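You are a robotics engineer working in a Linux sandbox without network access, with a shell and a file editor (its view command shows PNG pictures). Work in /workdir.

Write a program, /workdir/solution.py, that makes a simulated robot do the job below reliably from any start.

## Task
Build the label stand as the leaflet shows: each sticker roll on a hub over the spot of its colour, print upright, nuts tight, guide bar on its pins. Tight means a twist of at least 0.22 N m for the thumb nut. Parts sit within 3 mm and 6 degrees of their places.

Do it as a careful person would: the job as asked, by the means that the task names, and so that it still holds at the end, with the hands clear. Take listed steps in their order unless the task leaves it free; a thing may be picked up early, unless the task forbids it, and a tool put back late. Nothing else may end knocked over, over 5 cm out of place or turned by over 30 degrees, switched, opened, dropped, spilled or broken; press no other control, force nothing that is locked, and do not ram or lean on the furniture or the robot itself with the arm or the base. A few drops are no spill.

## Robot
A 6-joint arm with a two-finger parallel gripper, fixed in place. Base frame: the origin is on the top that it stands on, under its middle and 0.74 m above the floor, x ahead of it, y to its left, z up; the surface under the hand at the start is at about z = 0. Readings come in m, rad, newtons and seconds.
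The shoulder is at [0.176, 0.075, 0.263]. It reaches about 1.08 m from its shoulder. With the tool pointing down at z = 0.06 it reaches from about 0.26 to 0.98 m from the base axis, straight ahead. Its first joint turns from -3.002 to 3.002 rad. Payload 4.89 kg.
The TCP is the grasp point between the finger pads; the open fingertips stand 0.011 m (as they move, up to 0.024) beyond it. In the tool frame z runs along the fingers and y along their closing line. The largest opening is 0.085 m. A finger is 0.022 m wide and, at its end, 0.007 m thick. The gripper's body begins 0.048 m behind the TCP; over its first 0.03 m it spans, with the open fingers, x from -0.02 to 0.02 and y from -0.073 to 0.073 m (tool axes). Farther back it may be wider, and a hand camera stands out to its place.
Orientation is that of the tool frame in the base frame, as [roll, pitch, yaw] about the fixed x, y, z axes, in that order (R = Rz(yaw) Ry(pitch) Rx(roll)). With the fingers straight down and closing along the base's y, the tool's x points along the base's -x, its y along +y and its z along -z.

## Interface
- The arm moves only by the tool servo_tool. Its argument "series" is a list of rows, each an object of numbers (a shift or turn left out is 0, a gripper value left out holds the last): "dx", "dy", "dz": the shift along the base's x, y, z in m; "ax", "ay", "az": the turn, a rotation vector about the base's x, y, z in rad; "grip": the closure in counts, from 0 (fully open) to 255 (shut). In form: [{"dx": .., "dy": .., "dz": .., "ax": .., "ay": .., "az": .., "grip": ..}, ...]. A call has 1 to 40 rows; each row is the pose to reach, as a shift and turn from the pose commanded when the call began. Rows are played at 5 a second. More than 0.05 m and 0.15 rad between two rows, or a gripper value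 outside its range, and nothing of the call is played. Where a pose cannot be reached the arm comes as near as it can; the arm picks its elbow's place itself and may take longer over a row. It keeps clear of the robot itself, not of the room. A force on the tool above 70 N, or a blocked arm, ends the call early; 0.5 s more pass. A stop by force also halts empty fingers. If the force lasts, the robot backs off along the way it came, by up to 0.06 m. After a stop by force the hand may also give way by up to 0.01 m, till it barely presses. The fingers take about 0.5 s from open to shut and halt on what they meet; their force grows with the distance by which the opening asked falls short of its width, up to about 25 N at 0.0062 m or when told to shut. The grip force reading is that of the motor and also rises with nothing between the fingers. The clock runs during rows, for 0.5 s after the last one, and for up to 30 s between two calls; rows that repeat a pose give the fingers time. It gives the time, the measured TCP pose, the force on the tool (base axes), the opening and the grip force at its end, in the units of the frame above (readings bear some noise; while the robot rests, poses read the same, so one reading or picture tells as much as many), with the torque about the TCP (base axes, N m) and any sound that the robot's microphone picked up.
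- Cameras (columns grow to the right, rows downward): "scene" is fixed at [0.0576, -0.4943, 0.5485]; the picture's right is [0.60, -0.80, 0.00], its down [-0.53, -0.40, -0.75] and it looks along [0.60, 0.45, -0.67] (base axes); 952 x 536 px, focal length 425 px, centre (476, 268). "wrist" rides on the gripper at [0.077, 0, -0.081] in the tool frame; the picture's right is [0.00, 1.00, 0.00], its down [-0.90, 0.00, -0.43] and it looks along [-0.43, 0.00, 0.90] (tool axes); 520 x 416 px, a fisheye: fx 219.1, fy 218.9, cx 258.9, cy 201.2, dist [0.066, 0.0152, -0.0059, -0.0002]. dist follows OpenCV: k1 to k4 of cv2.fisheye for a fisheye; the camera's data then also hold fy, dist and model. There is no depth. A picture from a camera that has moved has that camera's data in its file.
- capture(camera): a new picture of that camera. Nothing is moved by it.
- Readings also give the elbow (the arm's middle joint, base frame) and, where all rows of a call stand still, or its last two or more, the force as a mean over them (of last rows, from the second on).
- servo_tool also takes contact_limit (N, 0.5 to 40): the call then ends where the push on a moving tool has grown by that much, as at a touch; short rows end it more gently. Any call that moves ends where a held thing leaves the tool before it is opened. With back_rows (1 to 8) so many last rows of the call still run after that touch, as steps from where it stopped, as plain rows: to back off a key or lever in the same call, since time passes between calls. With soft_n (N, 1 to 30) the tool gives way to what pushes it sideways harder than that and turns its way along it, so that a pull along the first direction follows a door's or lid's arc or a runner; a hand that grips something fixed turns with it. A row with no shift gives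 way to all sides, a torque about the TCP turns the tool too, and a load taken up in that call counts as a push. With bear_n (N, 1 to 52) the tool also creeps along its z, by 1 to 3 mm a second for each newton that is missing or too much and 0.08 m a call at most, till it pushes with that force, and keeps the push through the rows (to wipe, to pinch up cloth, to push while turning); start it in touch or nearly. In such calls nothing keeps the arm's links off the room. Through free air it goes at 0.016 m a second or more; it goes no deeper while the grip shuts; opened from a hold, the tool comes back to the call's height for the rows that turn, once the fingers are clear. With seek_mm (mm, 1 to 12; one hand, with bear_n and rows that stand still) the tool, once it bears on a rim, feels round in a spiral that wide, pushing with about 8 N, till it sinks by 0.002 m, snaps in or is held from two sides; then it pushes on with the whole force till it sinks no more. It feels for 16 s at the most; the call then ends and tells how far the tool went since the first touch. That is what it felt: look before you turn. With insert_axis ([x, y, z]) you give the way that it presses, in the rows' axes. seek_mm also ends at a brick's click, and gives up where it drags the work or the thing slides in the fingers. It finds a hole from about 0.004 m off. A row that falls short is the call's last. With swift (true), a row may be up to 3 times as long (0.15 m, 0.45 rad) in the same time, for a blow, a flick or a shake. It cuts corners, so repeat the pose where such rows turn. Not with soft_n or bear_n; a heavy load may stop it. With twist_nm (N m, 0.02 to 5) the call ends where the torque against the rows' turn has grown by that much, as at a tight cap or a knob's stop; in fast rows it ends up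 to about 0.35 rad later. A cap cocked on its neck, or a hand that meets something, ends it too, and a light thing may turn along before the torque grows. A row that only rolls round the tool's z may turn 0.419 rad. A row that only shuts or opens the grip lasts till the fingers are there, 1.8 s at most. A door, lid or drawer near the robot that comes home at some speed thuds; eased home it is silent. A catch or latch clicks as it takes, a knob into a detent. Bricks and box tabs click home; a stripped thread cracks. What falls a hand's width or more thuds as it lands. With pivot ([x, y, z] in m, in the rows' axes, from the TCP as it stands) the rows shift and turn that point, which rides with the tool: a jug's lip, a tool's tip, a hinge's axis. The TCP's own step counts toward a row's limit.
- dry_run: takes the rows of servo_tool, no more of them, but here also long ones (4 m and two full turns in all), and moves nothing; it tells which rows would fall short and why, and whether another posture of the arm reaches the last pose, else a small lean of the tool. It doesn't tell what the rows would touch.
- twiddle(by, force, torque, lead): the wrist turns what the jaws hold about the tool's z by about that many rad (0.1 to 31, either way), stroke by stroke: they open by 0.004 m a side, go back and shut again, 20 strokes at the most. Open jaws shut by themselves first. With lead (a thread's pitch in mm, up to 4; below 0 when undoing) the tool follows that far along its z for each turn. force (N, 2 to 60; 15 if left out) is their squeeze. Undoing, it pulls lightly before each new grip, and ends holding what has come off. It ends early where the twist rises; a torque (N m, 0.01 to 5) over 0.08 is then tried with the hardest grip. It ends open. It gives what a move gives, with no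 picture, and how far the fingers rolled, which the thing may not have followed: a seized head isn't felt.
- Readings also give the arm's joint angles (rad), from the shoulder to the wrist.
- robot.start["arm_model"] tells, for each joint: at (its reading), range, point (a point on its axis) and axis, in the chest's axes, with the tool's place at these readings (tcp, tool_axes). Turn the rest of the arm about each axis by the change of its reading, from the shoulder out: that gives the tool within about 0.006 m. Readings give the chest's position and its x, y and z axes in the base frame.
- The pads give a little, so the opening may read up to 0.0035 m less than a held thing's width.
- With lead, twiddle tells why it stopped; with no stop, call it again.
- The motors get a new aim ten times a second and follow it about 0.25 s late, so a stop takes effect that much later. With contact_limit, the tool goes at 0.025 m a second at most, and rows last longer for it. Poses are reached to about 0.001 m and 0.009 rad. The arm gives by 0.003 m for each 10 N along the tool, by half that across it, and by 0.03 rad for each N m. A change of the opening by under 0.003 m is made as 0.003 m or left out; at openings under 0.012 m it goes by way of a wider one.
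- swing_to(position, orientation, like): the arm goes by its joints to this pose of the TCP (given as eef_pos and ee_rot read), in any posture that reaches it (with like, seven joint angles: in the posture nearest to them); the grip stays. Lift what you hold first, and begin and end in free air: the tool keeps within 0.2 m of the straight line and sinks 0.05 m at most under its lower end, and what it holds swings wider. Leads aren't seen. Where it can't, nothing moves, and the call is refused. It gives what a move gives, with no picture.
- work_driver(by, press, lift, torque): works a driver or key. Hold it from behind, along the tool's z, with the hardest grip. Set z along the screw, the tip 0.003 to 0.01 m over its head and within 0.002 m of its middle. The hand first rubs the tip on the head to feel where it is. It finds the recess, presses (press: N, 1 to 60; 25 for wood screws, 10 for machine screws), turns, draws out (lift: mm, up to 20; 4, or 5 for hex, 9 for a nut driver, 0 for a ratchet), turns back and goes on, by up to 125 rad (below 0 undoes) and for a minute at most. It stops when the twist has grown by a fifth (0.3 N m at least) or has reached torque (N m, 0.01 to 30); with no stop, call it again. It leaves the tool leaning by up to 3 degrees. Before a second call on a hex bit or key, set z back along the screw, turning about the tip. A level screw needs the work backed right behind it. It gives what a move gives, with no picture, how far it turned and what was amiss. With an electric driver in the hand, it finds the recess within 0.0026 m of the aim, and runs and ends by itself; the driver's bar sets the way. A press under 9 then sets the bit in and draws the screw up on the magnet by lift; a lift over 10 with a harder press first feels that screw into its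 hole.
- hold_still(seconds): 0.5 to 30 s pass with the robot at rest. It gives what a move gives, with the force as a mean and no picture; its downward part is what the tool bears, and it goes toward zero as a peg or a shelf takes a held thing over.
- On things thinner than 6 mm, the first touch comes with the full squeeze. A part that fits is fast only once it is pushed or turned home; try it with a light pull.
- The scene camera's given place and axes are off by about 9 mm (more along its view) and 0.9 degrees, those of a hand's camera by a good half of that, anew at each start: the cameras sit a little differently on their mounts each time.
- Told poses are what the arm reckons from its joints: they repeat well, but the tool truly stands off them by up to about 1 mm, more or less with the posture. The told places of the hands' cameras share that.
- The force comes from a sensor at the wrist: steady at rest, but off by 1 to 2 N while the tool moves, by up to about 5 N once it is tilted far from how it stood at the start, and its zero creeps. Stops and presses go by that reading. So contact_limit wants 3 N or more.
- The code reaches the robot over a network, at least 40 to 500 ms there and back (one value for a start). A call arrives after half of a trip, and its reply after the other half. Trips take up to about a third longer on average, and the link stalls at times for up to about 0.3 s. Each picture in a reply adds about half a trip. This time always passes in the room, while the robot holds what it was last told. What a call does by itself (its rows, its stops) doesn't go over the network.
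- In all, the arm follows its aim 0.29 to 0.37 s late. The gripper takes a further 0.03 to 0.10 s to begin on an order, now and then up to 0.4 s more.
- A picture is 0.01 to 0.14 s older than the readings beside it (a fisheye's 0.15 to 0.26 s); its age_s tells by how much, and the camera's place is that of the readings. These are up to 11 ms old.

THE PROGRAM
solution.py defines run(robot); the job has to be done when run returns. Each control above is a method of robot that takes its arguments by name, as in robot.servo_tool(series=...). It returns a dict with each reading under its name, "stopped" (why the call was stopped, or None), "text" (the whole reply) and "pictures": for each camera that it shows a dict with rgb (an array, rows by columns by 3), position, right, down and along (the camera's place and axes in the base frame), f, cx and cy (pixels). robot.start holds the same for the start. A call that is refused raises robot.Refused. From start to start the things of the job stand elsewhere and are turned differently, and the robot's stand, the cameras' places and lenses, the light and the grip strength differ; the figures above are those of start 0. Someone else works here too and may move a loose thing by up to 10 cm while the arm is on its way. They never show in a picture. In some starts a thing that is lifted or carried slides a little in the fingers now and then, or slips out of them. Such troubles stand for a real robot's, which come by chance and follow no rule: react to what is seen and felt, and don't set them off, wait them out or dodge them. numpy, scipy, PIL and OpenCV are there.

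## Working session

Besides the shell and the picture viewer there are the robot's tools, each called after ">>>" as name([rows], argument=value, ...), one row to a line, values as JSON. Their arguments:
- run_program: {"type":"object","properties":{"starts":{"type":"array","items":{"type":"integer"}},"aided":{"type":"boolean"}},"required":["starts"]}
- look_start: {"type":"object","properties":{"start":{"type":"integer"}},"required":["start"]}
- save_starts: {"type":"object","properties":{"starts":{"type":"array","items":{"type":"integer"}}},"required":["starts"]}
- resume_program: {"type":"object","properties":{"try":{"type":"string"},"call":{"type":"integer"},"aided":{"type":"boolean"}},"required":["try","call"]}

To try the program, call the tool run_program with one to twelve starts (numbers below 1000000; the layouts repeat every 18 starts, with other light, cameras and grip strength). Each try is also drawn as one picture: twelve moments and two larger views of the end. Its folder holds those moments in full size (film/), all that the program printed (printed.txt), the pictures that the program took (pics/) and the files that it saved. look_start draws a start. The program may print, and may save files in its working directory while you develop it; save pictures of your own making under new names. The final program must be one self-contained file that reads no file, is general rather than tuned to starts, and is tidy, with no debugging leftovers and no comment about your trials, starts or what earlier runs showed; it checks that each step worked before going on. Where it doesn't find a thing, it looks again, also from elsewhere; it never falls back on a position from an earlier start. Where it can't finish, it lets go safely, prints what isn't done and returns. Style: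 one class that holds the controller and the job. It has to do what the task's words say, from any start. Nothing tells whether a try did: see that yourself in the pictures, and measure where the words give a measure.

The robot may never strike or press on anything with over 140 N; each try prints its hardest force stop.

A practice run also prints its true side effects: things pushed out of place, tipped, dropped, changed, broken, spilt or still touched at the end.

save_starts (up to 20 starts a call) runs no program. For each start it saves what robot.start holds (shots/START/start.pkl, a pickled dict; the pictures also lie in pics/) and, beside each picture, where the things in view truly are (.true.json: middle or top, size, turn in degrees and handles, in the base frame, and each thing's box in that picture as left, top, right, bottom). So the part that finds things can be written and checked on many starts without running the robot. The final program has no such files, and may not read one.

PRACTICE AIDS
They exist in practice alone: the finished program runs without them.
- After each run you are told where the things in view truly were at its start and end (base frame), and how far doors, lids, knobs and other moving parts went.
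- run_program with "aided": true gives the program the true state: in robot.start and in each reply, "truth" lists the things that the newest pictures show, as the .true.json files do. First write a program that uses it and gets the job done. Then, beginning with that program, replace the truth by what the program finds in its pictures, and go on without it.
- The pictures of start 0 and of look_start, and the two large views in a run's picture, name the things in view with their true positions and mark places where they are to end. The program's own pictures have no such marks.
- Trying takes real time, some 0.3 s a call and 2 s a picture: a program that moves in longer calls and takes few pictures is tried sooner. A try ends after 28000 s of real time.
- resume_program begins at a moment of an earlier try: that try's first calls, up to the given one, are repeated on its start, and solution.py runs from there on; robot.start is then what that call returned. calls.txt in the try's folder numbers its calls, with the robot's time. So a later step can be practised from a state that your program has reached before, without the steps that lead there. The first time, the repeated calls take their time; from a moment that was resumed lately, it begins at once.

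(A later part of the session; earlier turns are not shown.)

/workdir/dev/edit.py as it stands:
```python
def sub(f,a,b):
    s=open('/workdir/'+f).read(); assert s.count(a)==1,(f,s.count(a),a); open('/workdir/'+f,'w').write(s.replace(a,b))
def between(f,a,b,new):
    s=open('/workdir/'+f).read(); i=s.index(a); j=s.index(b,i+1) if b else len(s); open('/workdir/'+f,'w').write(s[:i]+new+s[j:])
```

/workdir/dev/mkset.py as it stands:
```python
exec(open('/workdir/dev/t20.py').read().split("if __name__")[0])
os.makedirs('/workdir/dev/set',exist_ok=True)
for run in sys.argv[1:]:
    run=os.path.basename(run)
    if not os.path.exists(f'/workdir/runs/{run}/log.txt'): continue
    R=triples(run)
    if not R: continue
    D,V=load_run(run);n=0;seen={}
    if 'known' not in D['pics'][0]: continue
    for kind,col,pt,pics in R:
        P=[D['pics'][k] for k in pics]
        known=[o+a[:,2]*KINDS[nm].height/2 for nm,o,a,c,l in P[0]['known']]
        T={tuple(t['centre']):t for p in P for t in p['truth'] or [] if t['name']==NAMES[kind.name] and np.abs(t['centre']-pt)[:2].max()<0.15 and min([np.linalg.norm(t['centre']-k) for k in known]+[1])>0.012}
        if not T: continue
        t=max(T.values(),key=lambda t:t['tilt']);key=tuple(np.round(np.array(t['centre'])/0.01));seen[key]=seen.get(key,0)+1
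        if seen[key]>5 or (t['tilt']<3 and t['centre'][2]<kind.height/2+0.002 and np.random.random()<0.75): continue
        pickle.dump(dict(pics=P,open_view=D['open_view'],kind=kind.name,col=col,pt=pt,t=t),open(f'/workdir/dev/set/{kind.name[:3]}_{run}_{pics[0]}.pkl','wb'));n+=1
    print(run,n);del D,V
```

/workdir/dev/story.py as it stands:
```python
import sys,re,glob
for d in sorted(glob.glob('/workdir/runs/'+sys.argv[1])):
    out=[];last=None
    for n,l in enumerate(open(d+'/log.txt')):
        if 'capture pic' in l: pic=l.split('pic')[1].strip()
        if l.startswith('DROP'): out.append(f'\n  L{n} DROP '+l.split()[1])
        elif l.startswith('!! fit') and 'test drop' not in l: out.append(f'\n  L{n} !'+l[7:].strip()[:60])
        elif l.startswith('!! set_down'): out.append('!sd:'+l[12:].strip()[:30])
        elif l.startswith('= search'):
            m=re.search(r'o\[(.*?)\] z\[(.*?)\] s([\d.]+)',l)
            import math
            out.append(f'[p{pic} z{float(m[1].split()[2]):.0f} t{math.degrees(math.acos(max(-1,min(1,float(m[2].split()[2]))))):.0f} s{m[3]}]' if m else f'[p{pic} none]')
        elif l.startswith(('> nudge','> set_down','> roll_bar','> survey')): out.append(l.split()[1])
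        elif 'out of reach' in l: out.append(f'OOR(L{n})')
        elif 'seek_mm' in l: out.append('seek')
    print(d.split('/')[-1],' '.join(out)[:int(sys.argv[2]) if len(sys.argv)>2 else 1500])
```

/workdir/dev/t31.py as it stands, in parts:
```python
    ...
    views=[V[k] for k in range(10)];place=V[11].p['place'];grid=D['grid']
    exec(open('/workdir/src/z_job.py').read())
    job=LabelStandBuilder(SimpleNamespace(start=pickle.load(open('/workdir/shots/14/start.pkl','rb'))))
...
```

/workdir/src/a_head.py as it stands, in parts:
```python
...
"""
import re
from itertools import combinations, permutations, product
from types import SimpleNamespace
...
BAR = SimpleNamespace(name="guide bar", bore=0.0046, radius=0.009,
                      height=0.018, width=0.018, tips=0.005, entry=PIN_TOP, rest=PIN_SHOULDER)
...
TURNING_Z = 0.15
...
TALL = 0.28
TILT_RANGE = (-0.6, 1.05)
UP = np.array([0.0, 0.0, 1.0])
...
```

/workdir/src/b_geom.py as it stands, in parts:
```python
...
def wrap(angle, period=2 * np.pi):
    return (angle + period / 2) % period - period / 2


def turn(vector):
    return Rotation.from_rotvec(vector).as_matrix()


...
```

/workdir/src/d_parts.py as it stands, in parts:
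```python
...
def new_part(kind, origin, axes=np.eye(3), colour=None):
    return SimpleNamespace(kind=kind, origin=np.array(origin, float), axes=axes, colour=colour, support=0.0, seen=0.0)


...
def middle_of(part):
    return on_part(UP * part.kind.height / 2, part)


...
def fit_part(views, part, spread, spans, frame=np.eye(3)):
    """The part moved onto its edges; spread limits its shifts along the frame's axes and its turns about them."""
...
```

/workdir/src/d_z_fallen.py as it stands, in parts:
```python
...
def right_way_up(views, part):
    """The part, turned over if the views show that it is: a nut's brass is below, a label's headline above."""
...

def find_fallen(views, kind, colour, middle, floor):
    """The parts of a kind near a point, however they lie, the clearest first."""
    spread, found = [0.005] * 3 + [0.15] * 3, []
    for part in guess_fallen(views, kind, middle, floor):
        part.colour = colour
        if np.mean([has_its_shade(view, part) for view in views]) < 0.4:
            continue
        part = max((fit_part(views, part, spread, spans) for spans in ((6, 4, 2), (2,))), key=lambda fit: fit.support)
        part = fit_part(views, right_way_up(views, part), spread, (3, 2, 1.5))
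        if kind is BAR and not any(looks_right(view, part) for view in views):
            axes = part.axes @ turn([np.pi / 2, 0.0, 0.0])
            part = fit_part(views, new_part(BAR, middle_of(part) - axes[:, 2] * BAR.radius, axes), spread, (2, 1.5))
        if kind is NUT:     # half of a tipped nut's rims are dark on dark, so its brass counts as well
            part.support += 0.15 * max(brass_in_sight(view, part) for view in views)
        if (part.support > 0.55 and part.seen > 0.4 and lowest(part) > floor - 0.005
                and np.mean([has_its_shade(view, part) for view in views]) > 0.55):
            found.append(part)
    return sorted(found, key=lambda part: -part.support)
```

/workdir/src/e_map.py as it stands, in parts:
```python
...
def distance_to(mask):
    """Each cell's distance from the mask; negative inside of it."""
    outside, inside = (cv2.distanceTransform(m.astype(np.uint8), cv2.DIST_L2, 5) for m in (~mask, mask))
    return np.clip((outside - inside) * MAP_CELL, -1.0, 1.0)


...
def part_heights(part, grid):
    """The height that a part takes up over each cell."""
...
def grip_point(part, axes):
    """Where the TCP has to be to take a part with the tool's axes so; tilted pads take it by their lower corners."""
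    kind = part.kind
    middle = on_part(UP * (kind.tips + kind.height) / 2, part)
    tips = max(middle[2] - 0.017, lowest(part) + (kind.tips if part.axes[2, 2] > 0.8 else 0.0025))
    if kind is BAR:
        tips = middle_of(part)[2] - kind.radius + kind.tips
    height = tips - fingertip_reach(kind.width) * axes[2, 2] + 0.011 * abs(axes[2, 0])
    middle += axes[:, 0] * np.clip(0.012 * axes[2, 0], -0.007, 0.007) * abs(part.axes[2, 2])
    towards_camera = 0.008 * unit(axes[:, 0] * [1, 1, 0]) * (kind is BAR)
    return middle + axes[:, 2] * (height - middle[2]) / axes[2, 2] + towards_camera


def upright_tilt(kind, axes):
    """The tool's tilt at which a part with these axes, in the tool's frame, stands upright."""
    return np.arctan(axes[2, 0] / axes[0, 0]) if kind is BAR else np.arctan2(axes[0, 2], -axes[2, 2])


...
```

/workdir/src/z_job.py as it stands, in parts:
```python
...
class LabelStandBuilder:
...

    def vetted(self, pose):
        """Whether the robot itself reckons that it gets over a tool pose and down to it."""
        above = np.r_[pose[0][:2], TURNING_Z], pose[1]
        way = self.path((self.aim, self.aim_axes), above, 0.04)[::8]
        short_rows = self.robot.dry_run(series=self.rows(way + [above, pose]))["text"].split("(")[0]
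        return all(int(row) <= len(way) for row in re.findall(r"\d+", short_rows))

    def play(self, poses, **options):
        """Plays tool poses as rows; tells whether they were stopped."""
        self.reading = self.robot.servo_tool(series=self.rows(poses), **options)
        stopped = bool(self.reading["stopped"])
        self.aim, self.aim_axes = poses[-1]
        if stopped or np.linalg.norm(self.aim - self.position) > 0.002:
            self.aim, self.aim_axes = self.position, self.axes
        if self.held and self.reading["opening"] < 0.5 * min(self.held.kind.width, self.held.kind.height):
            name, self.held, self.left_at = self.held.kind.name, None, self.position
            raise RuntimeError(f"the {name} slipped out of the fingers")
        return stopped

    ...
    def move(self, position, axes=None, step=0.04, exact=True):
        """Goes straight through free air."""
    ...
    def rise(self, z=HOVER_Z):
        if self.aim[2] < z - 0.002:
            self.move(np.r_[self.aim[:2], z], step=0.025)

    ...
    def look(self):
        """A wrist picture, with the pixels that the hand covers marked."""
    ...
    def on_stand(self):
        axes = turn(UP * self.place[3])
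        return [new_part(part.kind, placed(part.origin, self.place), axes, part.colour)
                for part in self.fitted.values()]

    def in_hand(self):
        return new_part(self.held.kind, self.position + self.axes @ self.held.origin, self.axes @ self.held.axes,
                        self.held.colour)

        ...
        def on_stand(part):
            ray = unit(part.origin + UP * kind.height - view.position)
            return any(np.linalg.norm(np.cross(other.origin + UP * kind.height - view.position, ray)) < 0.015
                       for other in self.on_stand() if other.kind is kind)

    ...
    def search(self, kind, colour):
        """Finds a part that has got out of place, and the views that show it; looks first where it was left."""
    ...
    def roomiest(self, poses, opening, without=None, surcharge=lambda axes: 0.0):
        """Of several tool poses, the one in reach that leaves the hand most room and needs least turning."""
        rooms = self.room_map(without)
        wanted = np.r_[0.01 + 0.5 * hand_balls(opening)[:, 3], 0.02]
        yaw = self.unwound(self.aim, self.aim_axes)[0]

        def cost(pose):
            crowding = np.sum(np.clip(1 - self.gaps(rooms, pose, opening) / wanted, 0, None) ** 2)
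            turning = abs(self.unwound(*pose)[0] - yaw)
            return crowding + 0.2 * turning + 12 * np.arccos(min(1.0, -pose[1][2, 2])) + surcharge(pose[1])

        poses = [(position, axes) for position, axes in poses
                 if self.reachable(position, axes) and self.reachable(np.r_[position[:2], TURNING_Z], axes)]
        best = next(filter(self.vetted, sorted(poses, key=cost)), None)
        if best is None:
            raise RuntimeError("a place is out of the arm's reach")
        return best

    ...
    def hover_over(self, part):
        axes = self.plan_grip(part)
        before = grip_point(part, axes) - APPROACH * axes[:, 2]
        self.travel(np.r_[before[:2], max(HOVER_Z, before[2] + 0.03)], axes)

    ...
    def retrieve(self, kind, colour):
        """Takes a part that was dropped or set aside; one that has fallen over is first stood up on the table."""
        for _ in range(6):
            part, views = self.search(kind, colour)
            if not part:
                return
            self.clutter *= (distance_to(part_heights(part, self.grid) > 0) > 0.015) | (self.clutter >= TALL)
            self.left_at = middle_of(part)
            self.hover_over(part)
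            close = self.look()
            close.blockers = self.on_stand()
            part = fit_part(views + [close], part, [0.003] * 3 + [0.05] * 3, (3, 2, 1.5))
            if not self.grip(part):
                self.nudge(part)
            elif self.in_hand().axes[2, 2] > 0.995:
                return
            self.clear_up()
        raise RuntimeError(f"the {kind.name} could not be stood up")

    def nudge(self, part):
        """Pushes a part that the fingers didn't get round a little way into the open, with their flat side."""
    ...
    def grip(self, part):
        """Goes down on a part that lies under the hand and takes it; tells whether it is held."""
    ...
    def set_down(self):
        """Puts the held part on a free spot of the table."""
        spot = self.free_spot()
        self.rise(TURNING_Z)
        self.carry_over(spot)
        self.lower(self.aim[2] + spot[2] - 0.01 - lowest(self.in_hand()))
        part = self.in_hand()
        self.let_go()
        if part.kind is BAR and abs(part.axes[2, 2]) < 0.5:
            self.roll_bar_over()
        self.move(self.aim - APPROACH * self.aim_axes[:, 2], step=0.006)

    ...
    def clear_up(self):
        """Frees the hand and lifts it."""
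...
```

```bash
cd /workdir && for s in 72 65 86; do grep -B3 -m1 -n 'DRY' runs/023_start$s/log.txt | cut -c1-200; grep -B1 -m1 'out of the arm' runs/023_start$s/log.txt | cut -c1-200; done; grep -c DRY runs/023_*/log.txt; cat runs/023_*/log.txt | grep DRY | sed 's/.*(row [0-9]*: //' | cut -c1-36 | sort | uniq -c; python3 dev/story.py '023_*' 700 | grep -v "a place is out"
```

```text
310-> fit roll 2
311-> fetch roll red
312-> hover_over roll red o[ 506.8 -223.2    0.4] z[0. 0. 1.] s0.80
313:  #229 DRY 6 would fall short: row 4, 5, 6 (row 4: joint 6 at its end (1 is at the shoulder); short by 0.014 m an
  #289 DRY 7 would fall short: row 5, 6, 7 (row 5: joint 6 at its end (1 is at the shoulder); short by 0.002 m an
!! height_on_stand a place is out of the arm's reach
455-  #328 t590.1 servo  [ 220.4 -550.4  135.2] [119.8  -8.4   0.2] F [-0.1, 1.3, -0.7] op 0.0853  
456-  #329 t591.4 servo  [ 220.4 -550.3  135.1] [119.8  -8.4   0.2] F [-0.3, 1.1, -0.8] op 0.0853  
457-> fit nut 0
458:  #330 DRY 6 would fall short: row 4, 5, 6 (row 4: joint 6 at its end (1 is at the shoulder); short by 0.002 m an
  #330 DRY 6 would fall short: row 4, 5, 6 (row 4: joint 6 at its end (1 is at the shoulder); short by 0.002 m an
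!! height_on_stand a place is out of the arm's reach
318-> fit nut 0
319-> fetch nut None
320-> hover_over nut  o[ 272.2 -200.4    0.4] z[0. 0. 1.] s0.88
321:  #228 DRY 6 would fall short: row 5, 6 (row 5: joint 6 at its end (1 is at the shoulder); short by 0.007 m and 0
  #258 DRY 6 would fall short: row 5, 6 (row 5: joint 6 at its end (1 is at the shoulder); short by 0.002 m and 2
!! height_on_stand a place is out of the arm's reach
runs/023_start62/log.txt:0
runs/023_start64/log.txt:12
runs/023_start65/log.txt:5
runs/023_start66/log.txt:0
runs/023_start69/log.txt:0
runs/023_start70/log.txt:2
runs/023_start71/log.txt:1
runs/023_start72/log.txt:11
runs/023_start74/log.txt:3
runs/023_start76/log.txt:0
runs/023_start80/log.txt:0
runs/023_start86/log.txt:10
     44 joint 6 at its end (1 is at the shou
023_start62 
  L173 DROP roll OOR(L189) OOR(L196) [p41 z-0 t9 s0.84] OOR(L204) 
  L299 DROP roll OOR(L312) [p62 z-1 t0 s0.83] 
  L416 !the nut slipped out of the fingers [p84 z-0 t5 s0.94] 
  L488 DROP nut [p98 z-1 t12 s0.81] set_down [p104 z-1 t6 s0.85] nudge [p112 z-1 t4 s0.89] 
  L631 DROP guide [p127 z84 t0 s0.94]
023_start64 
  L55 !the hub slipped out of the fingers [p17 z12 t0 s0.84] 
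  L127 DROP hub [p31 z0 t0 s0.85] 
  L286 DROP roll [p60 z-1 t0 s0.87] 
  L364 DROP roll [p78 z-0 t0 s0.88] set_down [p84 z-1 t3 s0.86] set_down [p90 z26 t93 s0.70] set_down !sd:the roll slipped out of the fi [p96 z-2 t0 s0.83] 
  L499 !the roll slipped out of the fingers [p103 z-2 t0 s0.84] 
  L575 DROP nut [p118 z-0 t0 s0.88] seek
023_start65 
  L92 DROP hub [p27 z-0 t0 s0.84] 
  L173 DROP hub [p41 z0 t0 s0.79] survey 
  L282 DROP roll [p61 z-1 t0 s0.80] 
  L451 DROP nut 
023_start66 
  L246 DROP roll [p51 z-1 t0 s0.82] 
  L318 DROP nut [p65 z-1 t3 s0.88] 
  L396 DROP nut [p83 z17 t180 s0.99] set_down !sd:the nut slipped out of the fin [p89 z15 t176 s1.06] set_down !sd:the nut slipped out of the fin [p95 z-0 t3 s0.95] 
  L537 DROP nut [p109 z17 t180 s0.98] set_down [p115 z18 t92 s0.72] set_down [p121 z-1 t3 s0.89]
023_start69 
  L103 !the hub slipped out of the fingers [p26 z12 t0 s0.78] 
  L220 DROP roll [p48 z25 t88 s0.65] set_down [p54 z-1 t3 s0.83] 
  L445 DROP nut [p93 z-1 t3 s0.88] 
  L530 DROP nut [p108 z19 t176 s1.00] set_down OOR(L572) !sd:the arm fell short of a pose [p114 z17 t90 s0.64] set_down OOR(L605) 
  L607 !the arm fell short of a pose [p121 z-1 t9 s0.89] seek
023_start70 
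  L182 DROP hub [p67 z0 t0 s0.74] 
  L377 DROP roll [p106 z-2 t0 s0.83] 
  L499 DROP nut [p128 z32 t93 s0.69] set_down [p134 z-1 t0 s0.87] seek seek
023_start71 survey 
  L162 DROP hub [p40 z9 t20 s0.84] set_down [p46 z-1 t0 s0.79] 
  L317 DROP roll [p74 z39 t177 s0.80] set_down [p80 z26 t91 s0.65] set_down [p86 z-2 t0 s0.84] 
  L512 DROP nut [p111 z-1 t3 s0.88] seek 
  L678 DROP guide [p143 z8 t90 s0.93] set_down roll_bar_over [p149 z-1 t3 s0.95]
023_start72 
  L92 DROP hub [p27 z38 t129 s0.67] set_down [p33 z1 t0 s0.76] 
023_start74 
  L49 DROP hub [p16 z0 t0 s0.78] 
  L126 DROP hub [p34 z29 t113 s0.60] set_down OOR(L174) !sd:the arm fell short of a pose [p40 z-0 t0 s0.73] nudge [p48 z1 t0 s0.78] 
  L282 DROP hub [p63 z13 t0 s0.83] 
  L512 DROP nut [p105 z-0 t0 s0.89]
023_start76 
  L130 DROP hub [p34 z-0 t0 s0.76] 
  L211 DROP roll [p48 z0 t0 s0.81] 
  L290 DROP roll [p62 z-1 t3 s0.90] 
  L447 DROP nut [p91 z24 t49 s0.73] set_down [p97 z-0 t0 s0.87]
023_start80 
  L88 DROP hub [p23 z0 t0 s0.72] 
  L203 DROP roll OOR(L218) OOR(L225) OOR(L227) [p48 z-2 t0 s0.80] OOR(L233) survey 
  L322 DROP roll [p72 z24 t89 s0.57] set_down [p78 z-1 t0 s0.89] 
  L552 DROP nut [p113 z18 t180 s0.99] set_down [p119 z19 t86 s0.64] set_down [p125 z-0 t0 s0.88]
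023_start86 
  L92 !the hub slipped out of the fingers [p27 z-1 t0 s0.77] 
  L225 DROP roll seek 
```

```bash
cd /workdir && sed -n 385,492p runs/023_start64/log.txt | grep -E '^(=|!!|> (grip|set|carry))|stopped' | cut -c1-230; echo; sed -n 566,574p runs/023_start69/log.txt | cut -c1-290;  sed -n 598,607p runs/023_start69/log.txt | cut -c1-290; echo; sed -n 160,225p runs/023_start74/log.txt | grep -v capture| cut -c1-250
```

```text
= search [roll red o[549.2 -98.6  -0.4] z[0.017 0.001 1.   ] s0.88, [, , ]]  TRUE [(' nut', [0.65, -0.119, 0.009], 0), (' nut', [0.597, -0.338, 0.009], 0)]
> grip roll red o[550.2 -99.2  -0.3] z[-0.006  0.011  1.   ] s0.87
> set_down
> carry_over [ 0.5679 -0.0379  0.    ]
  #303 t502.4 servo {'contact_limit': 5.0} [561.9 -37.4  40.4] [-12.2 -34.2   0.1] F [-0.8, 0.6, 0.2] op 0.054 stopped in row 30: the force on the tool changed by as much as was ask 
= search [roll red o[589.9 -41.4  -0.9] z[ 0.023 -0.022  0.999] s0.86, [, , ]]  TRUE []
> grip roll red o[590.9 -42.   -0.6] z[ 0.001 -0.003  1.   ] s0.81
> set_down
> carry_over [ 0.5679 -0.0379  0.    ]
  #330 t557.7 servo {'contact_limit': 5.0} [577.3 -38.9  39. ] [-6.1 60.1 -0.1] F [-0.4, 0.9, -0.6] op 0.0531 stopped in row 31: the force on the tool changed by as much as was ask 
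= search [roll red o[610.6 -37.4  25.6] z[-0.966  0.253 -0.052] s0.70, [, , ]]  TRUE [('roll', [0.59, -0.032, 0.026], 90), (' nut', [0.65, -0.119, 0.009], 0), (' nut', [0.464, -0.097, 0.009], 0)]
> grip roll red o[609.8 -36.9  25.5] z[-0.968  0.25   0.003] s0.73
> set_down
> carry_over [ 0.5679 -0.0379  0.    ]
  #357 t612.6 servo {'contact_limit': 5.0} [572.6 -38.3  62.2] [ 0.  60.  -0.3] F [-0.5, 1.1, 0.4] op 0.0 stopped in row 23: the held thing left the tool; the commanded pose is 
!! set_down the roll slipped out of the fingers
= search [roll red o[588.8 -39.6  -1.6] z[ 0.01 -0.    1.  ] s0.83, [, , ]]  TRUE [('roll', [0.589, -0.039, 0.02], 0), (' nut', [0.65, -0.119, 0.009], 0), (' nut', [0.464, -0.097, 0.009], 0)]
> grip roll red o[588.9 -39.2  -1.3] z[ 0.01  -0.007  1.   ] s0.83

> set_down
  #419 t669.0 servo  [ 939.1 -260.1  150.3] [-95.6 -34.5   0.1] F [1.2, 1.9, -1.1] op 0.0368  
> carry_over [ 0.6879 -0.1159 -0.0005]
  #421 t674.0 servo  [ 757.8 -145.7  150.9] [-13.6  39.4   0.2] F [2.6, -0.4, 0.4] op 0.0368  
  #422 t676.2 servo  [ 706.4 -113.2  149.9] [ 9.4 60.  -0.1] F [3.6, 0.9, 1.4] op 0.0368  
  #423 t683.9 servo {'contact_limit': 5.0} [ 706.4 -113.2   23.5] [ 9.3 60.  -0.1] F [3.0, 1.4, 3.7] op 0.0368 stopped in row 35: the force on the tool changed by as much as was ask 
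  #424 t685.2 servo  [ 706.4 -113.2   23.5] [ 9.3 60.  -0.1] F [2.8, 1.4, 2.1] op 0.0508  
  #425 t687.5 servo  [ 730.8 -108.2   39.1] [ 9.4 59.8 -0.1] F [3.3, 1.6, 1.4] op 0.0508  {'out of reach, approached as far as the arm can': 'row 7 (row 7: joint 3 at its end (1 is at the shoulder); short by 0.008 m and 0.0 rad)'}
!! set_down the arm fell short of a pose
  #446 capture pic117
> set_down
  #447 t728.3 servo  [ 681.7 -117.3  149.6] [  7.9 -17.1  -0.3] F [0.7, -0.5, -1.1] op 0.0368  
> carry_over [ 0.6879 -0.1159 -0.0005]
  #449 t731.8 servo  [ 694.  -114.4  149.8] [ 7.5 60.1 -0.4] F [3.3, 0.9, 1.3] op 0.0365  
  #450 t739.4 servo {'contact_limit': 5.0} [ 694.6 -114.3   21.2] [ 7.6 60.1 -0.3] F [2.9, 1.2, 3.4] op 0.0365 stopped in row 35: the force on the tool changed by as much as was ask 
  #451 t740.8 servo  [ 694.7 -114.3   21.3] [ 7.6 60.1 -0.3] F [2.9, 1.3, 1.8] op 0.0505  
  #452 t743.4 servo  [ 728.  -109.5   40.9] [ 7.6 60.  -0.3] F [3.1, 1.4, 1.6] op 0.0505  
  #453 t745.2 servo  [ 726.3 -109.6  122.7] [ 7.6 60.  -0.3] F [3.1, 1.4, 1.3] op 0.0505  {'out of reach, approached as far as the arm can': 'row 5 (row 5: joint 3 at its end (1 is at the shoulder); short by 0.012 m and 0.0 rad)'}
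!! retrieve the arm fell short of a pose

> grip hub  o[ 820.3 -326.4   29.4] z[-0.644  0.663 -0.381] s0.62
  #117 t243.1 servo  [ 784.1 -286.9  135.1] [-46.8 -34.   -0.1] F [1.2, -1.1, 0.1] op 0.0372  
  #118 t244.5 servo  [ 784.1 -286.9  135.1] [-46.8 -34.   -0.1] F [1.0, -1.4, -0.3] op 0.0372  
  #119 t249.2 servo {'contact_limit': 5.0} [ 783.7 -286.9   61.9] [-46.8 -34.   -0.1] F [0.6, -1.2, -0.4] op 0.0372  
  #121 t251.0 servo  [ 782.8 -286.6   62.1] [-46.8 -34.   -0.1] F [0.9, -1.2, -0.9] op 0.0372  
  #122 t254.0 servo {'contact_limit': 5.0} [ 798.3 -303.1   28.8] [-46.8 -34.   -0.1] F [0.8, -0.3, -0.9] op 0.0372  
  #123 t255.5 servo  [ 798.2 -302.9   28.8] [-46.8 -34.   -0.1] F [0.8, -0.3, -0.7] op 0.0232  
> set_down
  #125 t258.1 servo  [ 798.2 -302.8  149.8] [-46.8 -34.   -0.1] F [0.7, -0.9, -1.8] op 0.0232  
> carry_over [ 0.7902 -0.052   0.0001]
  #127 t262.6 servo  [794.7 -58.7 150. ] [-61.7  60.2  -0.1] F [1.5, -0.6, 1.6] op 0.0232  
  #128 t269.2 servo {'contact_limit': 5.0} [794.2 -59.4  41.8] [-61.7  60.3  -0.1] F [1.4, 0.2, 2.4] op 0.0232 stopped in row 30: the force on the tool changed by as much as was ask 
  #129 t270.6 servo  [795.1 -59.7  41.5] [-61.7  60.3  -0.1] F [0.9, -0.3, 1.3] op 0.0369  
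  #130 t272.8 servo  [804.2 -79.2  54.4] [-61.7  60.3  -0.1] F [1.2, -0.2, 2.3] op 0.0369  {'out of reach, approached as far as the arm can': 'row 6 (row 6: joint 3 at its end (1 is at the shoulder); short by 0.006 m and 0.0 rad)'}
!! set_down the arm fell short of a pose
  #131 t275.0 servo  [802.6 -78.3 135.1] [-61.6  60.    0.3] F [1.4, 0.0, 1.4] op 0.0369  
  #132 t276.8 servo  [802.5 -78.3 134.9] [-61.6  60.    0.3] F [1.6, -0.2, 1.5] op 0.0853  
> look_from_three_sides [ 0.79   -0.0515  0.0309]
  #133 t279.0 servo  [744.9 -73.1 310.2] [-61.6  60.2   0.2] F [2.0, 0.3, 1.0] op 0.0853  
  #134 t283.3 servo  [677.1 -44.6 310.3] [-4.1 -0.1 -0. ] F [1.2, 0.2, 0.1] op 0.0853  
  #136 t286.3 servo  [906.3  80.2 310.7] [-4.1  0.  -0. ] F [-0.1, 0.4, 0.4] op 0.0853  
  #138 t289.5 servo  [ 886.6 -199.6  310.3] [-4.1  0.  -0. ] F [0.4, 0.7, -0.7] op 0.0853  
= search [hub  o[788.7 -46.5  -0.4] z[-0.007  0.007  1.   ] s0.73, [, , ]]  TRUE [(' hub', [0.788, -0.046, 0.023], 0), (' nut', [0.662, -0.038, 0.009], 0), (' nut', [0.748, -0.177, 0.009], 0)]
> hover_over hub  o[788.7 -46.5  -0.4] z[-0.007  0.007  1.   ] s0.73
  #141 t301.2 servo  [788.9 -45.9 310. ] [-1.3 -0.2 -0.1] F [0.2, 0.4, 0.3] op 0.0853  
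  #142 t303.4 servo  [788.5 -46.  135.5] [-1.4 -0.2  0. ] F [0.4, 0.5, 0.6] op 0.0853  
> grip hub  o[788.8 -46.6  -0.7] z[-0.008  0.007  1.   ] s0.75
  #144 t305.5 servo  [788.5 -46.  135.7] [-1.4 -0.2  0. ] F [0.4, 1.1, 0.7] op 0.0381  
  #145 t307.0 servo  [788.5 -46.  135.7] [-1.4 -0.2  0. ] F [0.3, 0.6, 0.8] op 0.0381  
  #146 t310.8 servo {'contact_limit': 5.0} [789.  -46.2  75.5] [-1.4 -0.2  0. ] F [0.8, 0.5, 0.1] op 0.0381  
  #148 t313.1 servo  [788.9 -46.  135.4] [-1.4 -0.2 -0.1] F [0.6, 0.1, -1.2] op 0.0381  
  #149 t314.7 servo  [788.6 -47.  135.3] [-1.4 -0.2  0. ] F [0.9, -0.1, -1.3] op 0.0853  
> nudge hub  o[788.8 -46.6  -0.7] z[-0.008  0.007  1.   ] s0.75
  #151 t316.9 servo  [788.6 -46.9 135.1] [-1.4 -0.2  0. ] F [1.1, 0.1, -1.1] op 0.0  
  #152 t318.6 servo  [788.9 -87.5 135.1] [-0.2 -0.2 -0.1] F [0.4, 1.2, -0.2] op 0.0  
  #153 t324.2 servo {'contact_limit': 5.0} [789.5 -87.5  41.9] [-0.2 -0.2 -0.1] F [0.1, 0.5, 0.3] op 0.0  
  #154 t327.2 servo {'contact_limit': 5.0} [789.1 -47.3  41.2] [-0.2 -0.2 -0.1] F [0.1, -0.2, -0.5] op 0.0  
  #155 t328.7 servo  [788.4 -52.   41.4] [-0.2 -0.2 -0.1] F [0.7, 0.7, -0.6] op 0.0  
  #156 t330.7 servo  [788.9 -52.  135.4] [-0.2 -0.2 -0.1] F [-0.1, 0.8, 0.0] op 0.0  
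  #157 t332.6 servo  [788.9 -52.  135.2] [ 0.1 -0.2 -0.1] F [-0.2, 1.0, -0.3] op 0.0853  
> look_from_three_sides [ 0.7886 -0.0165  0.0223]
  #158 t334.9 servo  [788.5 -51.6 310.7] [ 0.1 -0.2 -0.1] F [0.7, 0.9, -0.3] op 0.0853  
  #159 t336.7 servo  [675.  -14.3 310.3] [-1.3 -0.1  0.2] F [0.6, -0.9, -0.3] op 0.0853  
  #161 t339.7 servo  [898.8 120.2 310.1] [-1.3  0.   0.2] F [0.2, 0.2, 0.5] op 0.0853  
  #163 t342.9 servo  [ 891.9 -159.8  310.3] [-1.3  0.   0.2] F [0.5, 0.9, -0.1] op 0.0853  
> look_from_three_sides [ 0.8501 -0.0958  0.0226]
  #165 t362.8 servo  [737.4 -83.2 310.6] [-6.8 -0.2  0. ] F [1.0, -0.1, -0.5] op 0.0853  
  #167 t365.6 servo  [916.8  28.  309.9] [-6.8 -0.2  0. ] F [-0.3, 0.1, 0.3] op 0.0853  
  #169 t368.6 servo  [ 885.  -233.6  310.4] [-6.8 -0.2  0.1] F [0.0, 0.8, -0.7] op 0.0853  
= search [hub  o[854.2 -97.1   0.6] z[-0.009  0.012  1.   ] s0.78, [, , ]]  TRUE [(' hub', [0.854, -0.097, 0.023], 0), (' nut', [0.662, -0.038, 0.009], 0)]
> hover_over hub  o[854.2 -97.1   0.6] z[-0.009  0.012  1.   ] s0.78
  #172 t381.6 servo  [854.1 -96.3 310.3] [-8.7 -0.1  0. ] F [0.5, 0.0, 0.2] op 0.0853  
  #173 t383.8 servo  [854.3 -96.6 135.3] [-8.7 -0.1  0. ] F [0.3, 0.6, 0.4] op 0.0853  
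```

```bash
cd /workdir && python3 - <<'E'
exec(open('dev/edit.py').read())
f='src/z_job.py'
sub('src/a_head.py','import re\n','')
between(f,'    def vetted(self, pose):','    def play(','''    def clear_of_body(self, pose):
        """Whether the arm gets over a tool pose and down to it without meeting the robot's own body."""
        rows = self.rows([(np.r_[pose[0][:2], TURNING_Z], pose[1]), pose])
        return "body" not in self.robot.dry_run(series=rows)["text"]

''')
sub(f,'self.vetted','self.clear_of_body')
sub(f,'self.move(np.r_[self.aim[:2], z], step=0.025)','self.move(np.r_[self.aim[:2], z], step=0.025, exact=False)')
sub(f,'self.aim_axes[:, 2], step=0.006)','self.aim_axes[:, 2], step=0.006, exact=False)')
between(f,'''        for _ in range(6):
            part, views = self.search''','''        raise RuntimeError(f"the {kind.name} could not be stood up")''','''        missed = None
        for _ in range(10):
            part, views = self.search(kind, colour)
            if not part:
                return
            self.clutter *= (distance_to(part_heights(part, self.grid) > 0) > 0.015) | (self.clutter >= TALL)
            self.left_at = middle_of(part)
            if missed and np.linalg.norm(middle_of(missed) - middle_of(part)) < 0.008:
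                self.nudge(part)
                missed = None
            else:
                self.hover_over(part)
                close = self.look()
                close.blockers = self.on_stand()
                part = fit_part(views + [close], part, [0.003] * 3 + [0.05] * 3, (3, 2, 1.5))
                missed = None if self.grip(levelled(views + [close], part)) else part
                if self.held and self.in_hand().axes[2, 2] > 0.995:
                    return
            self.clear_up()
''')
sub('src/e_map.py','''    return np.arctan(axes[2, 0] / axes[0, 0]) if kind is BAR else np.arctan2(axes[0, 2], -axes[2, 2])
''','''    if kind is BAR:
        return np.arctan(axes[2, 0] / axes[0, 0])
    return wrap(np.arctan2(axes[0, 2], -axes[2, 2]) - np.mean(TILT_RANGE)) + np.mean(TILT_RANGE)
''')
sub('src/d_z_fallen.py','''def find_fallen(''','''def levelled(views, part):
    """The part standing level on one of its ends, if the views bear that out about as well."""
    along = part.axes[:, 2] * np.sign(part.axes[2, 2])
    if along[2] < 0.96:
        return part
    axes = turn(np.cross(along, UP)) @ part.axes
    level = new_part(part.kind, middle_of(part) - axes[:, 2] * part.kind.height / 2, axes, part.colour)
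    level = fit_part(views, level, [0.003] * 3 + [0.0] * 3, (3, 2, 1.5))
    return level if level.support > part.support - 0.04 else part


def find_fallen(''')
sub('src/d_z_fallen.py','part = fit_part(views, right_way_up(views, part), spread, (3, 2, 1.5))','part = levelled(views, fit_part(views, right_way_up(views, part), spread, (3, 2, 1.5)))')
s=open('dev/evalset.py').read()
s=s.replace("de<12","de<(5 if t['tilt']<30 else 12)")
open('dev/evalset.py','w').write(s)
s=open('dev/mkset.py').read()
open('dev/mkset.py','w').write(s.replace("<0.75","<0.0"))
E
mkdir -p dev/set_old; mv dev/set/* dev/set_old/; python3 dev/mkset.py runs/021_* runs/023_* 2>&1 | tr '\n' ';'; ls dev/set | cut -c1-3 | sort | uniq -c
(python3 dev/evalset.py nut > /tmp/n.txt; python3 dev/evalset.py hub >> /tmp/n.txt ) & python3 dev/evalset.py rol; python3 dev/evalset.py gui; wait; cat /tmp/n.txt
```

```text
021_start58 6;021_start60 4;021_start61 2;021_start63 1;023_start62 9;023_start64 9;023_start65 4;023_start66 8;023_start69 7;023_start70 5;023_start71 10;023_start72 3;023_start74 8;023_start76 6;023_start80 8;023_start86 2;      4 gui
     36 hub
     26 nut
     26 rol
rol_023_start62_39.pkl [0.073 0.351 0.02 ] 0 (np.float64(3.5), 9, np.float64(0.84))
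rol 25 of 26 7.9 s each
gui 4 of 4 10.7 s each
nut 26 of 26 5.5 s each
hub 36 of 36 9.0 s each
```

```bash
cd /workdir && ls && cat build.sh && wc -l src/*.py && cat dev/slip.py
```

```text
__pycache__
build.sh
dev
mont.py
pics
runs
shots
solution.py
src
start0
view
#!/bin/bash
# build.sh [extra dev files]: concatenates src/*.py (+ extras) into solution.py
cd /workdir; cat src/*.py "$@" > solution.py; python3 -m py_compile solution.py && echo built
   56 src/a_head.py
  171 src/b_geom.py
   90 src/c_stand.py
  210 src/d_parts.py
  133 src/d_z_fallen.py
   97 src/e_map.py
  714 src/z_job.py
 1471 total

# development only: lets parts fall at random moments of the carrying; skips the tightening
_rng=np.random.default_rng();_play=LabelStandBuilder.play;_budget=[4]
def _play2(self,poses,**o):
    if self.held and not o and _budget[0] and self.in_hand().axes[2,2]>0.99 and not getattr(self,'_again',False):
        hits=[k for k in range(len(poses)-1) if _rng.random()<0.02]
        if hits:
            _budget[0]-=1;k=hits[0];poses=poses[:k+4];rows=self.rows(poses);rows[k]['grip']=0.0
            self.reading=self.robot.servo_tool(series=rows);self.aim,self.aim_axes=self.position,self.axes
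            _log('DROP',self.held.kind.name);self.held,self.left_at=None,self.position
            raise RuntimeError('test drop')
    return _play(self,poses,**o)
LabelStandBuilder.play=_play2
_fit0=LabelStandBuilder.fit
def _fit1(self,kind,index,again):
    self._again=again;return _fit0(self,kind,index,again=again)
LabelStandBuilder.fit=_fit1
_hos=LabelStandBuilder.height_on_stand
def _fake(self,point): self._fake=True
def _hos2(self,*a):
    if getattr(self,'_fake',False): self._fake=False;return 0.0
    return _hos(self,*a)
LabelStandBuilder.tighten=_fake;LabelStandBuilder.height_on_stand=_hos2
_print=print
def print(*a):
    if 'test drop' not in str(a): _print(*a)
```

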